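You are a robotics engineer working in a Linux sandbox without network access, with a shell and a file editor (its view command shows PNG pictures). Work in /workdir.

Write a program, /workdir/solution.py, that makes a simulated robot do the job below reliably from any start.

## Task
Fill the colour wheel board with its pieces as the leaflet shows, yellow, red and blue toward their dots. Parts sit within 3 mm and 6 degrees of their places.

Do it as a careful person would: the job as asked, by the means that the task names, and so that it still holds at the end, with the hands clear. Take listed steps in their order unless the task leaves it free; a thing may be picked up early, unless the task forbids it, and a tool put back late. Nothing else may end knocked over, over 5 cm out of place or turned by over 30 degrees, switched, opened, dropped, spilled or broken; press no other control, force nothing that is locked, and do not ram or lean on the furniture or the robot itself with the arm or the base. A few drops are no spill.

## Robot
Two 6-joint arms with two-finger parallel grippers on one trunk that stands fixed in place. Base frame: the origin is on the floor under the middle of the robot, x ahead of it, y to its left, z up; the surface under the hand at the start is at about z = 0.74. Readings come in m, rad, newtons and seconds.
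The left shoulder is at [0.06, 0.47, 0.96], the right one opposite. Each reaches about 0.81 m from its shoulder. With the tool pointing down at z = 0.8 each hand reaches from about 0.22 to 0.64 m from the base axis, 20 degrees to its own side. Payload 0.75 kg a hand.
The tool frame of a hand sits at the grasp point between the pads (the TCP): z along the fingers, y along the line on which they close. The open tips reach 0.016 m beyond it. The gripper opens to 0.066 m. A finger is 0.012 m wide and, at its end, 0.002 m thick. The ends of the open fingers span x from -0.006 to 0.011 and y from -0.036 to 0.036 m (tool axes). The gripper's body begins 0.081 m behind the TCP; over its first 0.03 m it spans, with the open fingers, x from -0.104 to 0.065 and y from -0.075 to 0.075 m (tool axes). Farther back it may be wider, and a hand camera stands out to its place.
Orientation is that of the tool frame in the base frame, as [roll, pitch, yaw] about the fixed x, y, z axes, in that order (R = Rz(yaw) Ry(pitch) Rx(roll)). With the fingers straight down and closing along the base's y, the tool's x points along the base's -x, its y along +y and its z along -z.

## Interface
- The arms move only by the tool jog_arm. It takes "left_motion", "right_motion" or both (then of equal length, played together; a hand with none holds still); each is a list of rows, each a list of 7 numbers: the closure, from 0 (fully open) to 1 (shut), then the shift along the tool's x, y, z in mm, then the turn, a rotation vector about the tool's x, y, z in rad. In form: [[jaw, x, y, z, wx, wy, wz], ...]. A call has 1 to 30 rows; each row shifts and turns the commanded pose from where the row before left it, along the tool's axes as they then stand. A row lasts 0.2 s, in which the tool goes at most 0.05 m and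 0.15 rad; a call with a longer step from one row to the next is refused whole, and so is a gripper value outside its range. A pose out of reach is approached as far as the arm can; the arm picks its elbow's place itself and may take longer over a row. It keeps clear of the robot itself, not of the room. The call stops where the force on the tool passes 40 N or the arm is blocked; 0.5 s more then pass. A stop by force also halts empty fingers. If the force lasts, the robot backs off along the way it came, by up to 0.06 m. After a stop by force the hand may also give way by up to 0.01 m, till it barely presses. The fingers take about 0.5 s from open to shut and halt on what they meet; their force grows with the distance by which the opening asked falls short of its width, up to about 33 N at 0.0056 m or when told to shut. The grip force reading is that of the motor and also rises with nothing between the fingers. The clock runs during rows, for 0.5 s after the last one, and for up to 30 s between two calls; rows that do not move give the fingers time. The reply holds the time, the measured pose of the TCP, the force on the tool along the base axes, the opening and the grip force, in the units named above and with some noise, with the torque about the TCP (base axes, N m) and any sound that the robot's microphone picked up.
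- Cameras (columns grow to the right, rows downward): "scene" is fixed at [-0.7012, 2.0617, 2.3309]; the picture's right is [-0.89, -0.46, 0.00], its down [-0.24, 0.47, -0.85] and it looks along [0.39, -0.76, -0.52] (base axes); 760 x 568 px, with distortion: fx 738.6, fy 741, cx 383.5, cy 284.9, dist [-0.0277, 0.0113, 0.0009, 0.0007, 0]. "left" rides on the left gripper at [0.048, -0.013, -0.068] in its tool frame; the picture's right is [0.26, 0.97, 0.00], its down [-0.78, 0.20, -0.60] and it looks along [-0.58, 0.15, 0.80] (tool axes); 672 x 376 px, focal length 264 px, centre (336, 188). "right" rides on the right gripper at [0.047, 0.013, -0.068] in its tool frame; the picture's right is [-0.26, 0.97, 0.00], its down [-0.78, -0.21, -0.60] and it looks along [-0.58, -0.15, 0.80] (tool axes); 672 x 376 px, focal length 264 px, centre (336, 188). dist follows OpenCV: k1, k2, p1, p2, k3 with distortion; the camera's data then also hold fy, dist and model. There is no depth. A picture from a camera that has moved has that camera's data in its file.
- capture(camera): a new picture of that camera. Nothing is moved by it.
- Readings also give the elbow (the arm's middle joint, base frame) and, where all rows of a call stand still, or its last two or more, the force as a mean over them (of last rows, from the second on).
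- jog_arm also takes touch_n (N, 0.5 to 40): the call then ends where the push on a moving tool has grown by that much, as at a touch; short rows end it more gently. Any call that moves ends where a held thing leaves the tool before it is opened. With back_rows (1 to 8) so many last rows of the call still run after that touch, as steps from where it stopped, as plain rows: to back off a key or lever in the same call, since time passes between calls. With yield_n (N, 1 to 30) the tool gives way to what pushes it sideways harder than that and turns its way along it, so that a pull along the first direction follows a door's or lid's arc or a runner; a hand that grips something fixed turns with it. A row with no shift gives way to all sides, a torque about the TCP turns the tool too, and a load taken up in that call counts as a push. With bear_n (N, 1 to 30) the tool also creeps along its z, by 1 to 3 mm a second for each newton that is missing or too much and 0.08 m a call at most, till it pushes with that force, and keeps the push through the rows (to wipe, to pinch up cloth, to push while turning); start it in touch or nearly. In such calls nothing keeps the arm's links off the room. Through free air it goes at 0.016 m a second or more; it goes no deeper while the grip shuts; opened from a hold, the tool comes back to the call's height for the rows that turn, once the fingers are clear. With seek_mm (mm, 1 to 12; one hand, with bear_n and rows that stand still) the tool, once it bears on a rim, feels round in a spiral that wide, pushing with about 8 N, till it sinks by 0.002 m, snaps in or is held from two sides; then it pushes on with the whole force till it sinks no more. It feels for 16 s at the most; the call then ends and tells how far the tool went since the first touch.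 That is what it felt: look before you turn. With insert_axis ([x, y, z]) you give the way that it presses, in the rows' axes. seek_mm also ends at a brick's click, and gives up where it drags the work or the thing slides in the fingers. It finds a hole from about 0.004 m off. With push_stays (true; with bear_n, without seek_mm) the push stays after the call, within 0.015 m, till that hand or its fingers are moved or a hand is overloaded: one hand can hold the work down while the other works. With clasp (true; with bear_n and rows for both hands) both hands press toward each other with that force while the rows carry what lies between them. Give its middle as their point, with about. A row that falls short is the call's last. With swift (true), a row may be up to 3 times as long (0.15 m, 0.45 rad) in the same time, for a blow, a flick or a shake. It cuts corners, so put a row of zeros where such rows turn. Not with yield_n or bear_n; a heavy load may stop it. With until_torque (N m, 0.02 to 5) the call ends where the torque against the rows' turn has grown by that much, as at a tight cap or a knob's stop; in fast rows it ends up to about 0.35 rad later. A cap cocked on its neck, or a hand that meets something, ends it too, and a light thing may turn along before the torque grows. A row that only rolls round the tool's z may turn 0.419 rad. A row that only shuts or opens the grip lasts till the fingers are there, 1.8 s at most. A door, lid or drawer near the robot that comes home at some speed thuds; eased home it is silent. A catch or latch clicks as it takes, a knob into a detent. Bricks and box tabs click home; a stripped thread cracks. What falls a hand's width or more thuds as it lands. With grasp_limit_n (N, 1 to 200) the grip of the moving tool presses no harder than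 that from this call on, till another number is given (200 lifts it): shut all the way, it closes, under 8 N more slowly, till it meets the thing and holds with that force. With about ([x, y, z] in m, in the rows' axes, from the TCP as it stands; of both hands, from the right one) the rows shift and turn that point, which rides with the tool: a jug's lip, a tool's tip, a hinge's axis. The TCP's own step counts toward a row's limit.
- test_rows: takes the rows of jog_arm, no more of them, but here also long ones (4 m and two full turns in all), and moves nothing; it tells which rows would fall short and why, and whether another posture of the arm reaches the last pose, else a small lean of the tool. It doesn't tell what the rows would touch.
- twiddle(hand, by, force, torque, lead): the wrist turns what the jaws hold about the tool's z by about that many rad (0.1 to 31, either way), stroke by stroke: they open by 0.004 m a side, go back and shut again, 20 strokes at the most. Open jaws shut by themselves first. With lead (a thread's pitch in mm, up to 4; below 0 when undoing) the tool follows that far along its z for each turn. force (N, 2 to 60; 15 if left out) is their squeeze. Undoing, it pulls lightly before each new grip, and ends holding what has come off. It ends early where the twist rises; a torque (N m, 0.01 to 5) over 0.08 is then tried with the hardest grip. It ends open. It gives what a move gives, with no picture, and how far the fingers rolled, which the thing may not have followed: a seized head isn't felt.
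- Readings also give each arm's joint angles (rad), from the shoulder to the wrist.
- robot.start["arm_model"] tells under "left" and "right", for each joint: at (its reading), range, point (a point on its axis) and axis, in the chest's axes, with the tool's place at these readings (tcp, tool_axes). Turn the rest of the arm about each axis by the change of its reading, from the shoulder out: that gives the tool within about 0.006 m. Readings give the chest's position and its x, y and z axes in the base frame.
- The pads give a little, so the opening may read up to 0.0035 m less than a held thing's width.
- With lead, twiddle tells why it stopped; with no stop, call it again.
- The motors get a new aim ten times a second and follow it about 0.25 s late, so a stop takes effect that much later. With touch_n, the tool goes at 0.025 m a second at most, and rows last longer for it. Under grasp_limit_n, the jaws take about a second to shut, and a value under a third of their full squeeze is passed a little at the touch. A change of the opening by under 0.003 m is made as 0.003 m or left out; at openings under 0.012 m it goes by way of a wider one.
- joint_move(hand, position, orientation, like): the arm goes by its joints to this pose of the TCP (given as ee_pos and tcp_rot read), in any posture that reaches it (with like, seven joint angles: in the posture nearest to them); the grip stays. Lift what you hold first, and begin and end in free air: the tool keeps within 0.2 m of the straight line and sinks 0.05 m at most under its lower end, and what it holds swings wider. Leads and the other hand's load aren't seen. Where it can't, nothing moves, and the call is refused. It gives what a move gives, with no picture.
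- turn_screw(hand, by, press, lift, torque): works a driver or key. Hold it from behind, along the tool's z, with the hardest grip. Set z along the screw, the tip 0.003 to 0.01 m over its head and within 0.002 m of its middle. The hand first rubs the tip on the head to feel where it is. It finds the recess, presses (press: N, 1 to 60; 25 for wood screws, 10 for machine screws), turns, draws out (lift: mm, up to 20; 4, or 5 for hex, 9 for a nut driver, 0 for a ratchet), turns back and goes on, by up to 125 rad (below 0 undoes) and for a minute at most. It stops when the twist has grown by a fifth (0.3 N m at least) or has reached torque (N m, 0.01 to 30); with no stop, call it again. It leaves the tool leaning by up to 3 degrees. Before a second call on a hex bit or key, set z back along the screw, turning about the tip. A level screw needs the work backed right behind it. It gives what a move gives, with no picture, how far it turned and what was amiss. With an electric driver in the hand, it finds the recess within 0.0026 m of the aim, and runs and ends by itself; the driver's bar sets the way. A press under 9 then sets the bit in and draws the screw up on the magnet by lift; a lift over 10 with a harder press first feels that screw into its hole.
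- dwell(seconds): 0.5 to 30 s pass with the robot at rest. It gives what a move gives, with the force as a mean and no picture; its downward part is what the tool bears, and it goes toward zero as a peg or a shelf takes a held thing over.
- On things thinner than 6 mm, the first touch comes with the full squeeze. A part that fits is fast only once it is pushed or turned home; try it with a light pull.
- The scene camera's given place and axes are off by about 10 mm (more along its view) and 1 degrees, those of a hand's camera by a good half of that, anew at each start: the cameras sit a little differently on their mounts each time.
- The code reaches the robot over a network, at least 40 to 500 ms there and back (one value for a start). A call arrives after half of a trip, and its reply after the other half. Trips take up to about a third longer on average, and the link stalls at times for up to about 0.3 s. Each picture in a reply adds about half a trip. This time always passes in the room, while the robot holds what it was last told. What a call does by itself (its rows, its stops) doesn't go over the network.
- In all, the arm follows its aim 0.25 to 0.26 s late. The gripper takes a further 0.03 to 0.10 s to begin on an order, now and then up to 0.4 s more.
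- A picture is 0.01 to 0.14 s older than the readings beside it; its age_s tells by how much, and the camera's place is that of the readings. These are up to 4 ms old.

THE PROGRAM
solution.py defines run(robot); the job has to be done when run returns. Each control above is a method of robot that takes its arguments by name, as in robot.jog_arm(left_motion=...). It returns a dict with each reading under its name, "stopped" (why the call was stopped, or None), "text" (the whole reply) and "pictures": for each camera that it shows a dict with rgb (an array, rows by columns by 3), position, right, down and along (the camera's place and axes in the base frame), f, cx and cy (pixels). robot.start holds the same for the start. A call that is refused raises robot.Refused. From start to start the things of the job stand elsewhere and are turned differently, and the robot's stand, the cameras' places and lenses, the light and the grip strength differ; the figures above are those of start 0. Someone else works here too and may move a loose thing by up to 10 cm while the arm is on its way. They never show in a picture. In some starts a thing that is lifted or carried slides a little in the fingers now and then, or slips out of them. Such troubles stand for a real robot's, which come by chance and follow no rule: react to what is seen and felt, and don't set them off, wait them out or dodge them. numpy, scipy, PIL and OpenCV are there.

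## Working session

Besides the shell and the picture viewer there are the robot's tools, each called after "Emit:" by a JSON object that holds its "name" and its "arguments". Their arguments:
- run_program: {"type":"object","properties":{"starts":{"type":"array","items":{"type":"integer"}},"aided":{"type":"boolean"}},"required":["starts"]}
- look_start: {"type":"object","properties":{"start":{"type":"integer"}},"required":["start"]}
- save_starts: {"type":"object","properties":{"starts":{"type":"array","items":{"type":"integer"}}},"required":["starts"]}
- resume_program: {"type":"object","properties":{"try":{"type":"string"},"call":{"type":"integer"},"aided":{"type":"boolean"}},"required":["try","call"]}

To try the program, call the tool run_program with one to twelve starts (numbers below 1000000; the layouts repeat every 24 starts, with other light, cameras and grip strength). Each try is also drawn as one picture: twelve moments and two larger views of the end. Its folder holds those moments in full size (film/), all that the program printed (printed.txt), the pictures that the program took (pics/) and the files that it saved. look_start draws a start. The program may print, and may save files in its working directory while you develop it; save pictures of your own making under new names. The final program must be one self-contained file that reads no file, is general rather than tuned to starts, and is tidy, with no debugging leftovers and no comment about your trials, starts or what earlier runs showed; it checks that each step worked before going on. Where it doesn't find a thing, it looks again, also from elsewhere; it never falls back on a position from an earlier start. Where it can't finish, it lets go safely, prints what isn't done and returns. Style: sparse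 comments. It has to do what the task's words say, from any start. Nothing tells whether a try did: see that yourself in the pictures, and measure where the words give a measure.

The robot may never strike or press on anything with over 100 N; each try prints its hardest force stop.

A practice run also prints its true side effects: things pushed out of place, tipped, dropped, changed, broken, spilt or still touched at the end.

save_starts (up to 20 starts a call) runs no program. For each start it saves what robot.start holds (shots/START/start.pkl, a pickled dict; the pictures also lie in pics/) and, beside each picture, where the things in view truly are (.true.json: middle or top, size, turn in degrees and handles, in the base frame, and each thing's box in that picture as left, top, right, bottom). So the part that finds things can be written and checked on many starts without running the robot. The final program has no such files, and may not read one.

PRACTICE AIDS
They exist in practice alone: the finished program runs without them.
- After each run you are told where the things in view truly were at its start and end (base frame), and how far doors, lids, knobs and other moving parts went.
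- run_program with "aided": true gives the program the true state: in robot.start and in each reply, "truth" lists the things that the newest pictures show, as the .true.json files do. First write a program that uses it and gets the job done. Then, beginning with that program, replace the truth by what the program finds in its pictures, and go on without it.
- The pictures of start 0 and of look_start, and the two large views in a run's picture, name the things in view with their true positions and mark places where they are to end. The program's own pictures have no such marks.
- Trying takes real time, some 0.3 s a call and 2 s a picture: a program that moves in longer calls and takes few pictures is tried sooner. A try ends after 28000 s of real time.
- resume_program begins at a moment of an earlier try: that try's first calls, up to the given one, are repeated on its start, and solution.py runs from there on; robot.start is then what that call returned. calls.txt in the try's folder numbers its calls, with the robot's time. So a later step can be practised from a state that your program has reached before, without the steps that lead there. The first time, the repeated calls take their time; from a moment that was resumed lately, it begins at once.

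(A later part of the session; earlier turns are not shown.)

Emit:
{"name": "run_program", "arguments": {"starts": [9600,9675,9750,9825,9900,9975,10050,10125]}}

```text
start 9600: the program ran to its end; ended at 946 s after 560 calls; force stops 0; side effects: none; picture: runs/045_start9600/film.png
truly, at the start (base frame, m): yellow segment middle [0.341, 0.282, 0.752], turned 23.0 degrees; amber segment middle [0.291, 0.178, 0.753], turned 89.0 degrees; orange segment middle [0.425, 0.08, 0.752], turned 87.0 degrees; vermilion segment middle [0.315, -0.532, 0.753], turned 128.0 degrees; red segment middle [0.633, -0.384, 0.752], turned 105.0 degrees; magenta segment middle [0.339, -0.263, 0.753], turned -25.0 degrees; violet segment middle [0.28, -0.434, 0.752], turned 145.0 degrees; indigo segment middle [0.316, 0.343, 0.753], turned 170.0 degrees; blue segment middle [0.428, -0.258, 0.752], turned -168.0 degrees; turquoise segment middle [0.413, 0.196, 0.753], turned -111.0 degrees; green segment middle [0.461, -0.567, 0.752], turned -51.0 degrees; lime segment middle [0.331, 0.029, 0.753], turned 31.0 degrees; yellow kite middle [0.519, 0.2, 0.752], turned -87.0 degrees; red kite middle [0.476, 0.3, 0.752], turned 103.0 degrees; blue kite middle [0.506, 0.057, 0.752], turned -137.0 degrees; orange triangle middle [0.519, -0.424, 0.752], turned 4.0 degrees
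truly, at the end (base frame, m): yellow segment middle [0.538, -0.1, 0.768], turned -90.0 degrees; amber segment middle [0.526, -0.146, 0.769], turned -120.0 degrees; orange segment middle [0.491, -0.181, 0.768], turned -150.0 degrees; vermilion segment middle [0.445, -0.193, 0.769], turned -180.0 degrees; red segment middle [0.398, -0.181, 0.768], turned 150.0 degrees; magenta segment middle [0.364, -0.146, 0.769], turned 120.0 degrees; violet segment middle [0.352, -0.1, 0.768], turned 90.0 degrees; indigo segment middle [0.365, -0.054, 0.769], turned 60.0 degrees; blue segment middle [0.399, -0.019, 0.768], turned 30.0 degrees; turquoise segment middle [0.445, -0.007, 0.769], turned 0.0 degrees; green segment middle [0.492, -0.02, 0.768], turned -30.0 degrees; lime segment middle [0.525, -0.053, 0.769], turned -60.0 degrees; yellow kite middle [0.482, -0.1, 0.768], turned -90.0 degrees; red kite middle [0.427, -0.132, 0.768], turned 150.0 degrees; blue kite middle [0.427, -0.068, 0.768], turned 31.0 degrees; orange triangle middle [0.472, -0.147, 0.768], turned -150.0 degrees
Violet triangle: it does not lie as it did.
All 18 pieces lie in their places.

start 9675: the program ran to its end; ended at 1192 s after 598 calls; force stops 0; side effects: none; picture: runs/045_start9675/film.png
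truly, at the start (base frame, m): yellow segment middle [0.351, 0.303, 0.752], turned 136.0 degrees; amber segment middle [0.382, 0.144, 0.753], turned -139.0 degrees; orange segment middle [0.475, 0.128, 0.752], turned -99.0 degrees; vermilion segment middle [0.388, 0.058, 0.753], turned -149.0 degrees; red segment middle [0.529, -0.304, 0.752], turned 91.0 degrees; magenta segment middle [0.309, -0.381, 0.753], turned -145.0 degrees; violet segment middle [0.389, -0.415, 0.752], turned 69.0 degrees; indigo segment middle [0.545, 0.35, 0.753], turned -154.0 degrees; blue segment middle [0.381, -0.314, 0.752], turned -110.0 degrees; turquoise segment middle [0.375, 0.401, 0.753], turned -5.0 degrees; green segment middle [0.561, -0.522, 0.752], turned -75.0 degrees; lime segment middle [0.49, 0.271, 0.753], turned -82.0 degrees; yellow kite middle [0.629, 0.216, 0.752], turned -98.0 degrees; red kite middle [0.649, 0.331, 0.752], turned 61.0 degrees; blue kite middle [0.594, 0.092, 0.752], turned 13.0 degrees; orange triangle middle [0.497, -0.42, 0.752], turned -8.0 degrees
truly, at the end (base frame, m): yellow segment middle [0.588, -0.05, 0.768], turned -90.0 degrees; amber segment middle [0.576, -0.096, 0.769], turned -120.0 degrees; orange segment middle [0.542, -0.131, 0.768], turned -150.0 degrees; vermilion segment middle [0.495, -0.143, 0.769], turned -180.0 degrees; red segment middle [0.448, -0.131, 0.768], turned 150.0 degrees; magenta segment middle [0.415, -0.097, 0.769], turned 120.0 degrees; violet segment middle [0.402, -0.05, 0.768], turned 90.0 degrees; indigo segment middle [0.414, -0.003, 0.769], turned 60.0 degrees; blue segment middle [0.448, 0.031, 0.768], turned 30.0 degrees; turquoise segment middle [0.495, 0.043, 0.769], turned 0.0 degrees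; green segment middle [0.542, 0.03, 0.768], turned -30.0 degrees; lime segment middle [0.575, -0.004, 0.769], turned -60.0 degrees; yellow kite middle [0.532, -0.049, 0.768], turned -90.0 degrees; red kite middle [0.477, -0.082, 0.768], turned 150.0 degrees; blue kite middle [0.478, -0.019, 0.768], turned 28.0 degrees; orange triangle middle [0.522, -0.097, 0.768], turned -150.0 degrees
Violet segment: it does not lie as it should in its pocket.
All 18 pieces lie in their places.

start 9750: the program ran to its end; ended at 1065 s after 619 calls; force stops 0; side effects: none; picture: runs/045_start9750/film.png
truly, at the start (base frame, m): yellow segment middle [0.514, 0.345, 0.752], turned 127.0 degrees; amber segment middle [0.399, 0.024, 0.753], turned 25.0 degrees; orange segment middle [0.416, 0.183, 0.752], turned -152.0 degrees; vermilion segment middle [0.755, -0.319, 0.753], turned -139.0 degrees; red segment middle [0.433, -0.128, 0.752], turned 80.0 degrees; magenta segment middle [0.434, -0.206, 0.753], turned 3.0 degrees; violet segment middle [0.442, -0.418, 0.752], turned -73.0 degrees; indigo segment middle [0.573, 0.48, 0.753], turned 119.0 degrees; blue segment middle [0.525, -0.105, 0.752], turned -147.0 degrees; turquoise segment middle [0.497, 0.445, 0.753], turned -137.0 degrees; green segment middle [0.637, -0.41, 0.752], turned -119.0 degrees; lime segment middle [0.419, 0.342, 0.753], turned 68.0 degrees; yellow kite middle [0.597, 0.344, 0.752], turned 170.0 degrees; red kite middle [0.729, 0.398, 0.752], turned -173.0 degrees; blue kite middle [0.605, 0.209, 0.752], turned -145.0 degrees; orange triangle middle [0.522, -0.323, 0.752], turned 156.0 degrees
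truly, at the end (base frame, m): yellow segment middle [0.638, 0.05, 0.768], turned -90.0 degrees; amber segment middle [0.625, 0.004, 0.769], turned -120.0 degrees; orange segment middle [0.592, -0.031, 0.768], turned -150.0 degrees; vermilion segment middle [0.545, -0.043, 0.769], turned 180.0 degrees; red segment middle [0.499, -0.03, 0.768], turned 150.0 degrees; magenta segment middle [0.464, 0.003, 0.769], turned 120.0 degrees; violet segment middle [0.452, 0.05, 0.768], turned 90.0 degrees; indigo segment middle [0.464, 0.097, 0.769], turned 60.0 degrees; blue segment middle [0.498, 0.13, 0.768], turned 30.0 degrees; turquoise segment middle [0.545, 0.143, 0.769], turned 0.0 degrees; green segment middle [0.592, 0.131, 0.768], turned -30.0 degrees; lime segment middle [0.625, 0.097, 0.769], turned -60.0 degrees; yellow kite middle [0.582, 0.05, 0.768], turned -90.0 degrees; red kite middle [0.526, 0.018, 0.768], turned 150.0 degrees; blue kite middle [0.526, 0.082, 0.768], turned 30.0 degrees; orange triangle middle [0.572, 0.003, 0.768], turned -150.0 degrees
Orange segment: it is not where it was.
All 18 pieces lie in their places.

start 9825: the program ran to its end; ended at 1103 s after 608 calls; force stops 0; side effects: none; picture: runs/045_start9825/film.png
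truly, at the start (base frame, m): yellow segment middle [0.566, 0.298, 0.752], turned 103.0 degrees; amber segment middle [0.511, 0.178, 0.753], turned -114.0 degrees; orange segment middle [0.375, -0.137, 0.752], turned -171.0 degrees; vermilion segment middle [0.367, -0.207, 0.753], turned 91.0 degrees; red segment middle [0.363, -0.295, 0.752], turned -59.0 degrees; magenta segment middle [0.458, -0.461, 0.753], turned 33.0 degrees; violet segment middle [0.347, -0.383, 0.752], turned -52.0 degrees; indigo segment middle [0.441, 0.286, 0.753], turned -4.0 degrees; blue segment middle [0.456, -0.165, 0.752], turned 3.0 degrees; turquoise segment middle [0.366, 0.092, 0.753], turned 18.0 degrees; green segment middle [0.492, -0.384, 0.752], turned 169.0 degrees; lime segment middle [0.58, 0.23, 0.753], turned -5.0 degrees; yellow kite middle [0.688, 0.28, 0.752], turned 101.0 degrees; red kite middle [0.359, 0.393, 0.752], turned 119.0 degrees; blue kite middle [0.554, 0.437, 0.752], turned -82.0 degrees; orange triangle middle [0.596, -0.413, 0.752], turned 134.0 degrees
truly, at the end (base frame, m): yellow segment middle [0.588, 0.0, 0.768], turned -90.0 degrees; amber segment middle [0.575, -0.047, 0.769], turned -120.0 degrees; orange segment middle [0.542, -0.081, 0.768], turned -150.0 degrees; vermilion segment middle [0.495, -0.093, 0.769], turned -180.0 degrees; red segment middle [0.448, -0.08, 0.768], turned 150.0 degrees; magenta segment middle [0.414, -0.047, 0.769], turned 120.0 degrees; violet segment middle [0.402, 0.0, 0.768], turned 89.0 degrees; indigo segment middle [0.415, 0.047, 0.769], turned 60.0 degrees; blue segment middle [0.449, 0.08, 0.768], turned 30.0 degrees; turquoise segment middle [0.495, 0.093, 0.769], turned 0.0 degrees; green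 segment middle [0.542, 0.08, 0.768], turned -30.0 degrees; lime segment middle [0.576, 0.047, 0.769], turned -60.0 degrees; yellow kite middle [0.532, 0.0, 0.768], turned -90.0 degrees; red kite middle [0.478, -0.032, 0.768], turned 150.0 degrees; blue kite middle [0.478, 0.031, 0.768], turned 30.0 degrees; orange triangle middle [0.522, -0.047, 0.768], turned -150.0 degrees
All 18 pieces lie in their places.

start 9900: the program ran to its end; ended at 867 s after 530 calls; force stops 0; side effects: none; picture: runs/045_start9900/film.png
truly, at the start (base frame, m): yellow segment middle [0.696, 0.373, 0.752], turned -93.0 degrees; amber segment middle [0.35, 0.296, 0.753], turned -106.0 degrees; orange segment middle [0.421, 0.232, 0.752], turned -108.0 degrees; vermilion segment middle [0.449, -0.383, 0.753], turned -72.0 degrees; red segment middle [0.369, -0.301, 0.752], turned 88.0 degrees; magenta segment middle [0.353, -0.056, 0.753], turned -82.0 degrees; violet segment middle [0.481, -0.466, 0.752], turned -2.0 degrees; indigo segment middle [0.354, 0.494, 0.753], turned 98.0 degrees; blue segment middle [0.428, -0.108, 0.752], turned -2.0 degrees; turquoise segment middle [0.368, 0.398, 0.753], turned -92.0 degrees; green segment middle [0.679, -0.419, 0.752], turned 52.0 degrees; lime segment middle [0.439, 0.445, 0.753], turned -10.0 degrees; yellow kite middle [0.433, 0.322, 0.752], turned 1.0 degrees; red kite middle [0.526, 0.404, 0.752], turned -103.0 degrees; blue kite middle [0.57, 0.253, 0.752], turned -139.0 degrees; orange triangle middle [0.531, -0.307, 0.752], turned 2.0 degrees
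truly, at the end (base frame, m): yellow segment middle [0.588, 0.05, 0.768], turned -90.0 degrees; amber segment middle [0.575, 0.004, 0.769], turned -120.0 degrees; orange segment middle [0.542, -0.03, 0.768], turned -150.0 degrees; vermilion segment middle [0.495, -0.043, 0.769], turned 180.0 degrees; red segment middle [0.449, -0.03, 0.768], turned 150.0 degrees; magenta segment middle [0.415, 0.004, 0.769], turned 120.0 degrees; violet segment middle [0.402, 0.05, 0.768], turned 90.0 degrees; indigo segment middle [0.415, 0.097, 0.769], turned 60.0 degrees; blue segment middle [0.448, 0.131, 0.768], turned 30.0 degrees; turquoise segment middle [0.495, 0.143, 0.769], turned 0.0 degrees; green segment middle [0.542, 0.13, 0.768], turned -30.0 degrees; lime segment middle [0.576, 0.096, 0.769], turned -60.0 degrees; yellow kite middle [0.532, 0.049, 0.768], turned -90.0 degrees; red kite middle [0.476, 0.018, 0.768], turned 150.0 degrees; blue kite middle [0.477, 0.082, 0.768], turned 29.0 degrees; orange triangle middle [0.522, 0.003, 0.768], turned -150.0 degrees
Violet segment: it is not where it was.
All 18 pieces lie in their places.

start 9975: the program ran to its end; ended at 1068 s after 526 calls; force stops 0; side effects: none; picture: runs/045_start9975/film.png
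truly, at the start (base frame, m): yellow segment middle [0.427, 0.387, 0.752], turned -127.0 degrees; amber segment middle [0.35, 0.313, 0.753], turned -57.0 degrees; orange segment middle [0.607, 0.227, 0.752], turned -89.0 degrees; vermilion segment middle [0.324, -0.044, 0.753], turned 76.0 degrees; red segment middle [0.383, -0.166, 0.752], turned 44.0 degrees; magenta segment middle [0.485, -0.103, 0.753], turned 42.0 degrees; violet segment middle [0.61, -0.093, 0.752], turned 96.0 degrees; indigo segment middle [0.469, 0.193, 0.753], turned 4.0 degrees; blue segment middle [0.356, -0.419, 0.752], turned -180.0 degrees; turquoise segment middle [0.427, 0.486, 0.753], turned -101.0 degrees; green segment middle [0.477, -0.207, 0.752], turned 59.0 degrees; lime segment middle [0.346, 0.494, 0.753], turned -22.0 degrees; yellow kite middle [0.634, 0.363, 0.752], turned -102.0 degrees; red kite middle [0.527, 0.433, 0.752], turned -108.0 degrees; blue kite middle [0.537, 0.331, 0.752], turned 167.0 degrees; orange triangle middle [0.708, -0.293, 0.752], turned 36.0 degrees
truly, at the end (base frame, m): yellow segment middle [0.588, 0.05, 0.768], turned -90.0 degrees; amber segment middle [0.575, 0.003, 0.769], turned -120.0 degrees; orange segment middle [0.542, -0.03, 0.768], turned -150.0 degrees; vermilion segment middle [0.495, -0.043, 0.769], turned 180.0 degrees; red segment middle [0.449, -0.031, 0.768], turned 150.0 degrees; magenta segment middle [0.414, 0.003, 0.769], turned 120.0 degrees; violet segment middle [0.402, 0.05, 0.768], turned 90.0 degrees; indigo segment middle [0.414, 0.096, 0.769], turned 60.0 degrees; blue segment middle [0.448, 0.13, 0.768], turned 30.0 degrees; turquoise segment middle [0.495, 0.143, 0.769], turned 0.0 degrees; green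 segment middle [0.542, 0.131, 0.768], turned -30.0 degrees; lime segment middle [0.576, 0.096, 0.769], turned -60.0 degrees; yellow kite middle [0.532, 0.049, 0.768], turned -90.0 degrees; red kite middle [0.477, 0.018, 0.768], turned 149.0 degrees; blue kite middle [0.476, 0.08, 0.768], turned 30.0 degrees; orange triangle middle [0.523, 0.003, 0.768], turned -150.0 degrees
Violet segment: it does not lie as it did.
All 18 pieces lie in their places.

start 10050: the program ran to its end; ended at 1019 s after 575 calls; force stops 0; side effects: none; picture: runs/045_start10050/film.png
truly, at the start (base frame, m): yellow segment middle [0.516, 0.413, 0.752], turned -47.0 degrees; amber segment middle [0.37, 0.078, 0.753], turned 38.0 degrees; orange segment middle [0.679, 0.423, 0.752], turned -169.0 degrees; vermilion segment middle [0.457, -0.149, 0.753], turned 87.0 degrees; red segment middle [0.591, -0.354, 0.752], turned 99.0 degrees; magenta segment middle [0.363, -0.267, 0.753], turned -100.0 degrees; violet segment middle [0.663, -0.326, 0.752], turned 105.0 degrees; indigo segment middle [0.446, 0.294, 0.753], turned -62.0 degrees; blue segment middle [0.376, -0.186, 0.752], turned 170.0 degrees; turquoise segment middle [0.34, 0.186, 0.753], turned 40.0 degrees; green segment middle [0.465, -0.462, 0.752], turned -52.0 degrees; lime segment middle [0.339, -0.05, 0.753], turned -156.0 degrees; yellow kite middle [0.467, 0.19, 0.752], turned 66.0 degrees; red kite middle [0.573, 0.152, 0.752], turned 127.0 degrees; blue kite middle [0.331, 0.284, 0.752], turned -104.0 degrees; orange triangle middle [0.588, -0.114, 0.752], turned 68.0 degrees
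truly, at the end (base frame, m): yellow segment middle [0.588, 0.0, 0.768], turned -90.0 degrees; amber segment middle [0.576, -0.046, 0.769], turned -120.0 degrees; orange segment middle [0.541, -0.08, 0.768], turned -150.0 degrees; vermilion segment middle [0.495, -0.093, 0.769], turned -180.0 degrees; red segment middle [0.449, -0.081, 0.768], turned 150.0 degrees; magenta segment middle [0.415, -0.047, 0.769], turned 120.0 degrees; violet segment middle [0.402, 0.0, 0.768], turned 90.0 degrees; indigo segment middle [0.415, 0.047, 0.769], turned 60.0 degrees; blue segment middle [0.448, 0.08, 0.768], turned 30.0 degrees; turquoise segment middle [0.495, 0.093, 0.769], turned 0.0 degrees; green segment middle [0.542, 0.081, 0.768], turned -30.0 degrees; lime segment middle [0.576, 0.046, 0.769], turned -60.0 degrees; yellow kite middle [0.531, 0.0, 0.768], turned -91.0 degrees; red kite middle [0.476, -0.031, 0.768], turned 150.0 degrees; blue kite middle [0.476, 0.031, 0.768], turned 30.0 degrees; orange triangle middle [0.522, -0.047, 0.768], turned -150.0 degrees
All 18 pieces lie in their places.

start 10125: the program ran to its end; ended at 1117 s after 602 calls; force stops 0; side effects: none; picture: runs/045_start10125/film.png
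truly, at the start (base frame, m): yellow segment middle [0.458, 0.403, 0.752], turned 42.0 degrees; amber segment middle [0.65, 0.124, 0.753], turned 177.0 degrees; orange segment middle [0.569, 0.287, 0.752], turned 121.0 degrees; vermilion segment middle [0.354, -0.411, 0.753], turned -43.0 degrees; red segment middle [0.46, -0.216, 0.752], turned 81.0 degrees; magenta segment middle [0.403, -0.054, 0.753], turned 132.0 degrees; violet segment middle [0.46, -0.493, 0.752], turned 102.0 degrees; indigo segment middle [0.47, 0.227, 0.753], turned -69.0 degrees; blue segment middle [0.635, -0.141, 0.752], turned -160.0 degrees; turquoise segment middle [0.394, 0.301, 0.753], turned 133.0 degrees; green segment middle [0.409, -0.323, 0.752], turned 84.0 degrees; lime segment middle [0.417, 0.069, 0.753], turned -99.0 degrees; yellow kite middle [0.662, 0.292, 0.752], turned -99.0 degrees; red kite middle [0.609, 0.431, 0.752], turned 103.0 degrees; blue kite middle [0.565, 0.187, 0.752], turned 26.0 degrees; orange triangle middle [0.53, -0.411, 0.752], turned 104.0 degrees
truly, at the end (base frame, m): yellow segment middle [0.638, 0.0, 0.768], turned -91.0 degrees; amber segment middle [0.625, -0.047, 0.769], turned -120.0 degrees; orange segment middle [0.591, -0.081, 0.768], turned -150.0 degrees; vermilion segment middle [0.545, -0.093, 0.769], turned -180.0 degrees; red segment middle [0.498, -0.081, 0.768], turned 150.0 degrees; magenta segment middle [0.464, -0.046, 0.769], turned 120.0 degrees; violet segment middle [0.451, 0.0, 0.768], turned 90.0 degrees; indigo segment middle [0.464, 0.047, 0.769], turned 60.0 degrees; blue segment middle [0.498, 0.08, 0.768], turned 30.0 degrees; turquoise segment middle [0.545, 0.093, 0.769], turned 0.0 degrees; green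 segment middle [0.591, 0.081, 0.768], turned -30.0 degrees; lime segment middle [0.626, 0.046, 0.769], turned -60.0 degrees; yellow kite middle [0.581, 0.001, 0.768], turned -90.0 degrees; red kite middle [0.527, -0.032, 0.768], turned 150.0 degrees; blue kite middle [0.526, 0.032, 0.768], turned 30.0 degrees; orange triangle middle [0.573, -0.047, 0.768], turned -150.0 degrees
Amber segment: it is not where it was.
All 18 pieces lie in their places.
```

```bash
cd /workdir && cmp solution.py dev/final_v10.py && echo same && OMP_NUM_THREADS=1 python dev/end.py 045_start9600 045_start9675 045_start9750 045_start9825 045_start9900 045_start9975 045_start10050 045_start10125
```

```text
same
9600 views 8 measured 18 worst mm 1.2 deg 1.5 hue 4 green [ 0.2 -0.  -0.2] violet [ 0.2 -0.1 -0.1] []
9675 views 6 measured 18 worst mm 2.7 deg 1.3 hue 7 green [ 1.5 -2.2  0.2] violet [-0.  -0.1 -0. ] []
9750 views 8 measured 18 worst mm 3.3 deg 0.6 hue 5 green [ 1.5 -2.9  0.2] violet [-0.1  0.5  0.1] []
9825 views 8 measured 18 worst mm 2.6 deg 0.8 hue 5 green [ 1.7 -2.1  0.1] violet [-0.  0. -0.] []
9900 views 7 measured 18 worst mm 2.1 deg 0.7 hue 8 green [ 0.3 -0.3 -0.3] violet [0.1 0.1 0. ] []
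9975 views 7 measured 18 worst mm 1.5 deg 0.7 hue 6 green [ 0.4 -0.8 -0.3] violet [0.1 0.1 0.2] []
10050 views 7 measured 18 worst mm 1.4 deg 0.5 hue 2 green [ 1.2 -0.6  0.2] violet [ 0.  -0.1  0. ] []
10125 views 7 measured 18 worst mm 2.0 deg 0.7 hue 4 green [ 1.1 -1.   0.2] violet [-0.4 -0.5 -0.2] []
```

View /workdir/v/a.png

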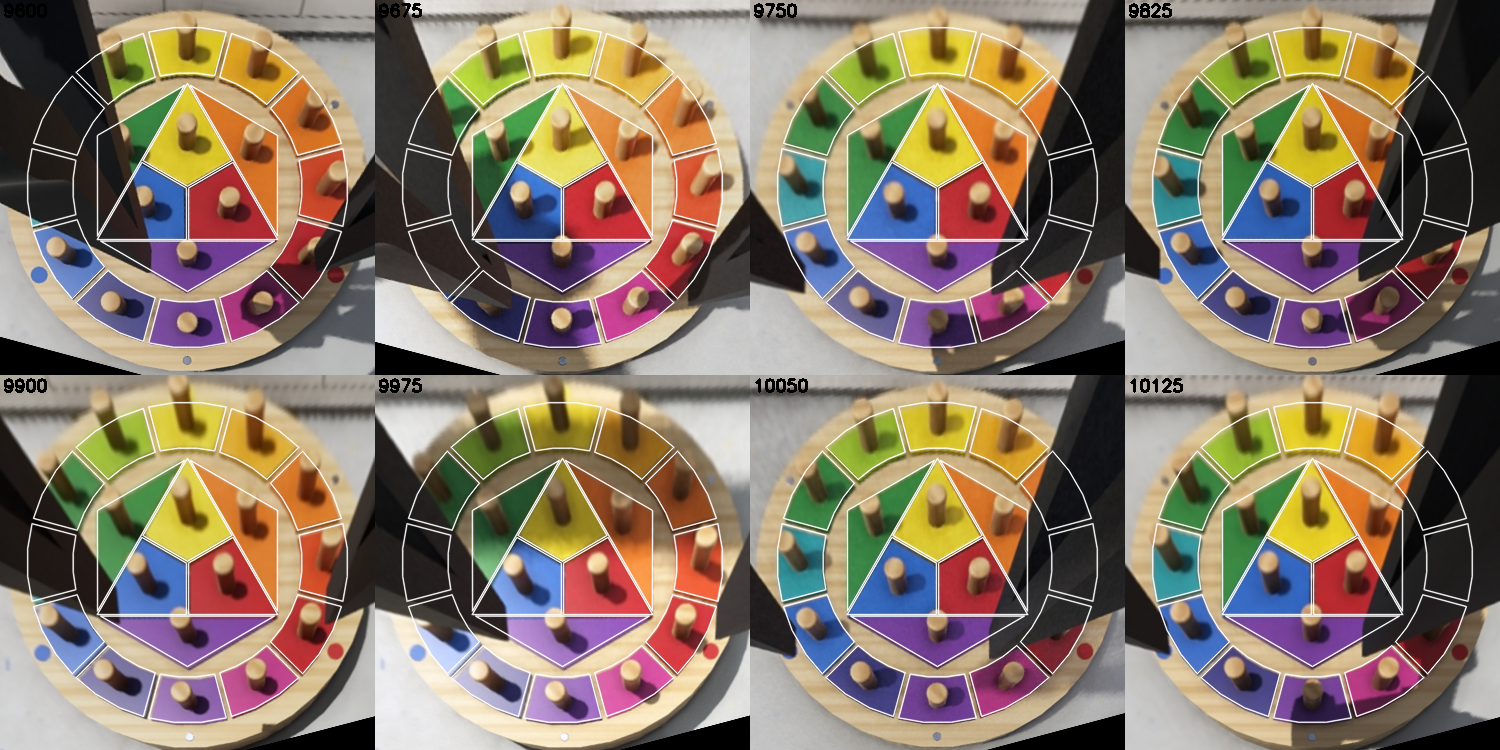

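```bash
cd /workdir && cat dev/end.py && ls tries 2>/dev/null | tail -5; ls
```

```text
# measure every piece in the last pictures of a try, against the board found in the same picture
import sys; sys.path.insert(0,'dev')
from lib import *
BOARD={0:(445,-100),1:(495,-50),2:(495,0),3:(495,-50),4:(495,50),5:(495,50),6:(545,50),7:(545,-50),8:(445,50),9:(495,0),10:(445,0),11:(495,-50),12:(495,50),13:(495,50),14:(545,0),15:(495,50),16:(495,50),17:(445,100),18:(495,0),19:(495,50),20:(445,0),21:(545,0),22:(395,50),23:(445,-100)}
class A:
    q=np.zeros(6);width=.066
    def __init__(s,hand,pose): s.white=np.ones(3,np.float32);s.mount=nominal_mount(hand);s.T=pose@inv(s.mount)
    def tool(s,q): return s.T
tiles=[]
for run in sys.argv[1:]:
    n=int(run.split('start')[1]); B=flat((*np.array(BOARD[n%24])*MM,BOARD_Z),0)
    placed={nm:Thing(nm[1],seat(nm)) for nm in ORDER}; res=[]
    for f in sorted(glob.glob(f'runs/{run}/pics/*.png'))[-8:]:
        p=json.load(open(f[:-4]+'.json')); p['rgb']=cv2.imread(f)[...,::-1]
        hand=f[:-4].split('_')[-1]; a_=A(hand,picpose(p)); a_.white=cast_of(cv2.imread(f'runs/{run}/pics/000_{hand}.png')[...,::-1],25); v=View(p,a_); mask=v.free(); g=inv(v.pose)@B
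        if not .15<norm(g[:3,3])<.3: continue
        pts=np.vstack([apply(seat(nm),TOP_POINTS[nm[1]][::max(1,len(TOP_POINTS[nm[1]])//12)][:12]) for nm in ORDER]); want=np.repeat([np.exp(1j*HUE[nm[0]]*DEG) for nm in ORDER],12)
        ch=chroma_of(v.im); unit=ch/(abs(ch)+.1)*mask; rng=np.random.default_rng(0); P=g[None]
        for sc in (1,.5,.25,.12):
            P=np.resize(P,(2500,4,4))@twist(sc*rng.normal(size=(2500,6))*[.015,.015,.01,.03,.03,.06]); uv=v.project(P,pts)
            u=v.sample(np.float32(unit.real),uv)+1j*v.sample(np.float32(unit.imag),uv)
            P=P[np.argsort(-(abs(u)*np.exp(-(np.angle(u/want)/.2)**2)).sum(1))[:25]]
        fit=max((Fit(v,s,board_model(v,s,mask,placed),[.01]*3+[3*DEG]*3,(8,6,4,3,2,2)) for s in P[:3]),key=lambda f:f.support)
        fit=Fit(v,fit.pose,board_model(v,fit.pose,mask,placed),[.01]*3+[3*DEG]*3,(3,2,2))
        if fit.score<.35: continue
        off={}
        for nm in ORDER:
            m=mask.copy(); pl=fit.pose@seat(nm)
            for o in ORDER:
                if o!=nm: v.cover(m,fit.pose@seat(o),KNOB_HULL)
            if v.sample(m,v.project(pl,TOP_POINTS[nm[1]])).mean()<.7: continue
            s=Sighting(nm[1],fit_piece(v,nm[1],pl,m,[2*MM,2*MM,.1*MM,.1*DEG,.1*DEG,2*DEG],(6,4,3,2,2),THICK-POCKET),m)
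            if s.score>.3: off[nm]=np.r_[(untwist(inv(pl)@s.fit.pose)*DEVS)[[0,1,5]],hue_gap(s.tint,nm[0])]
        res.append((len(off)+fit.score,v,fit,off))
    med={nm:np.median([r[3][nm] for r in res if nm in r[3]],0) for nm in ORDER if any(nm in r[3] for r in res)}
    print(n,'views',len(res),'measured',len(med),'worst mm %.1f deg %.1f hue %.0f'%(max(norm(m[:2]) for m in med.values()),max(abs(m[2]) for m in med.values()),max(m[3] for m in med.values())),
          'green',med.get(ORDER[0],np.zeros(0))[:3].round(1),'violet',med.get(ORDER[1],np.zeros(0))[:3].round(1),[nm for nm in ORDER if nm not in med])
    _,v,fit,_=max(res,key=lambda r:r[0]); a=np.linspace(.128,-.128,375)
    im=np.uint8(np.clip(v.sample(v.im,v.project(fit.pose,lift(np.stack(np.meshgrid(a,a,indexing='ij'),-1),THICK-POCKET)))[...,::-1],0,255)).copy()
    for nm in ORDER: cv2.polylines(im,[np.int32((.128-apply(seat(nm),lift(OUTLINE[nm[1]]))[:,1::-1])/.256*374*16)],True,(255,255,255),1,cv2.LINE_AA,4)
    cv2.putText(im,str(n),(3,16),0,.55,(0,0,0),2); tiles.append(im)
while len(tiles)%4: tiles.append(tiles[0]*0)
cv2.imwrite('v/a.png',np.vstack([np.hstack(tiles[i:i+4]) for i in range(0,len(tiles),4)]))
__pycache__
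build.sh
cases
dev
mont.py
pics
runs
shots
solution.py
src
src_v1
src_v2
src_v3
src_v4
src_v5
src_v6
src_v7
src_v8
src_v8b_before
src_v9
start0
v
```

```bash
cd /workdir && sed -e 's/^    med={/    [print("   ",i,"sc %.2f"%r[2].score,r[3].get(ORDER[0],np.zeros(0)).round(1),r[4]) for i,r in enumerate(res)]\n    med={/' -e 's/res.append((len(off)+fit.score,v,fit,off))/res.append((len(off)+fit.score,v,fit,off,(f.split("\/")[-1],"free %.2f"%v.sample(mask,v.project(fit.pose@seat(ORDER[0]),TOP_POINTS[ORDER[0][1]])).mean())))/' -e 's/_,v,fit,_=max/_,v,fit,_,_=max/' dev/end.py > dev/end2.py && OMP_NUM_THREADS=1 python dev/end2.py 045_start9675 045_start9750 045_start9825 045_start10125
```

```text
    0 sc 0.62 [ 2.  -2.2  0.6  7.4] ('634_right.png', 'free 0.76')
    1 sc 0.68 [] ('636_right.png', 'free 0.31')
    2 sc 0.58 [ 0.7  0.6 -1.3  6.6] ('642_right.png', 'free 0.85')
    3 sc 0.55 [] ('645_left.png', 'free 0.64')
    4 sc 0.54 [ 1.5 -2.4  0.2  6. ] ('647_left.png', 'free 1.00')
    5 sc 0.63 [] ('650_right.png', 'free 0.87')
9675 views 6 measured 18 worst mm 2.7 deg 1.3 hue 7 green [ 1.5 -2.2  0.2] violet [-0.  -0.1 -0. ] []
    0 sc 0.60 [ 1.5 -2.9  0.3  4.7] ('653_left.png', 'free 1.00')
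    1 sc 0.59 [] ('655_left.png', 'free 0.66')
    2 sc 0.55 [ 2.3 -3.9  0.2  4.9] ('657_left.png', 'free 1.00')
    3 sc 0.51 [] ('660_right.png', 'free 0.71')
    4 sc 0.58 [] ('664_left.png', 'free 0.56')
    5 sc 0.53 [ 1.5 -2.2  0.2  4.4] ('666_left.png', 'free 1.00')
    6 sc 0.55 [] ('668_left.png', 'free 0.51')
    7 sc 0.54 [] ('671_right.png', 'free 0.92')
9750 views 8 measured 18 worst mm 3.3 deg 0.6 hue 5 green [ 1.5 -2.9  0.2] violet [-0.1  0.5  0.1] []
    0 sc 0.64 [ 2.4 -3.8 -0.   2.9] ('640_right.png', 'free 0.81')
    1 sc 0.65 [] ('643_left.png', 'free 0.69')
    2 sc 0.71 [] ('647_right.png', 'free 0.38')
    3 sc 0.70 [-0.3  0.6  0.4  3.3] ('650_left.png', 'free 0.73')
    4 sc 0.63 [ 2.4 -3.9  0.3  4.2] ('652_left.png', 'free 1.00')
    5 sc 0.74 [] ('654_left.png', 'free 0.52')
    6 sc 0.59 [ 1.7 -2.1  0.1  4.2] ('656_left.png', 'free 1.00')
    7 sc 0.69 [-0.1  0.1 -0.3  2.1] ('659_right.png', 'free 0.88')
9825 views 8 measured 18 worst mm 2.6 deg 0.8 hue 5 green [ 1.7 -2.1  0.1] violet [-0.  0. -0.] []
    0 sc 0.55 [ 0.1  0.5 -1.1  4.7] ('638_right.png', 'free 0.85')
    1 sc 0.58 [] ('640_right.png', 'free 0.39')
    2 sc 0.66 [-0.2  0.4  1.1  2.7] ('643_left.png', 'free 0.81')
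    3 sc 0.61 [ 2.6 -4.3 -0.1  4.1] ('645_left.png', 'free 1.00')
    4 sc 0.66 [] ('647_left.png', 'free 0.58')
    5 sc 0.62 [ 2.1 -2.5  0.4  4.1] ('649_left.png', 'free 1.00')
    6 sc 0.59 [] ('651_left.png', 'free 0.55')
10125 views 7 measured 18 worst mm 2.0 deg 0.7 hue 4 green [ 1.1 -1.   0.2] violet [-0.4 -0.5 -0.2] []
```

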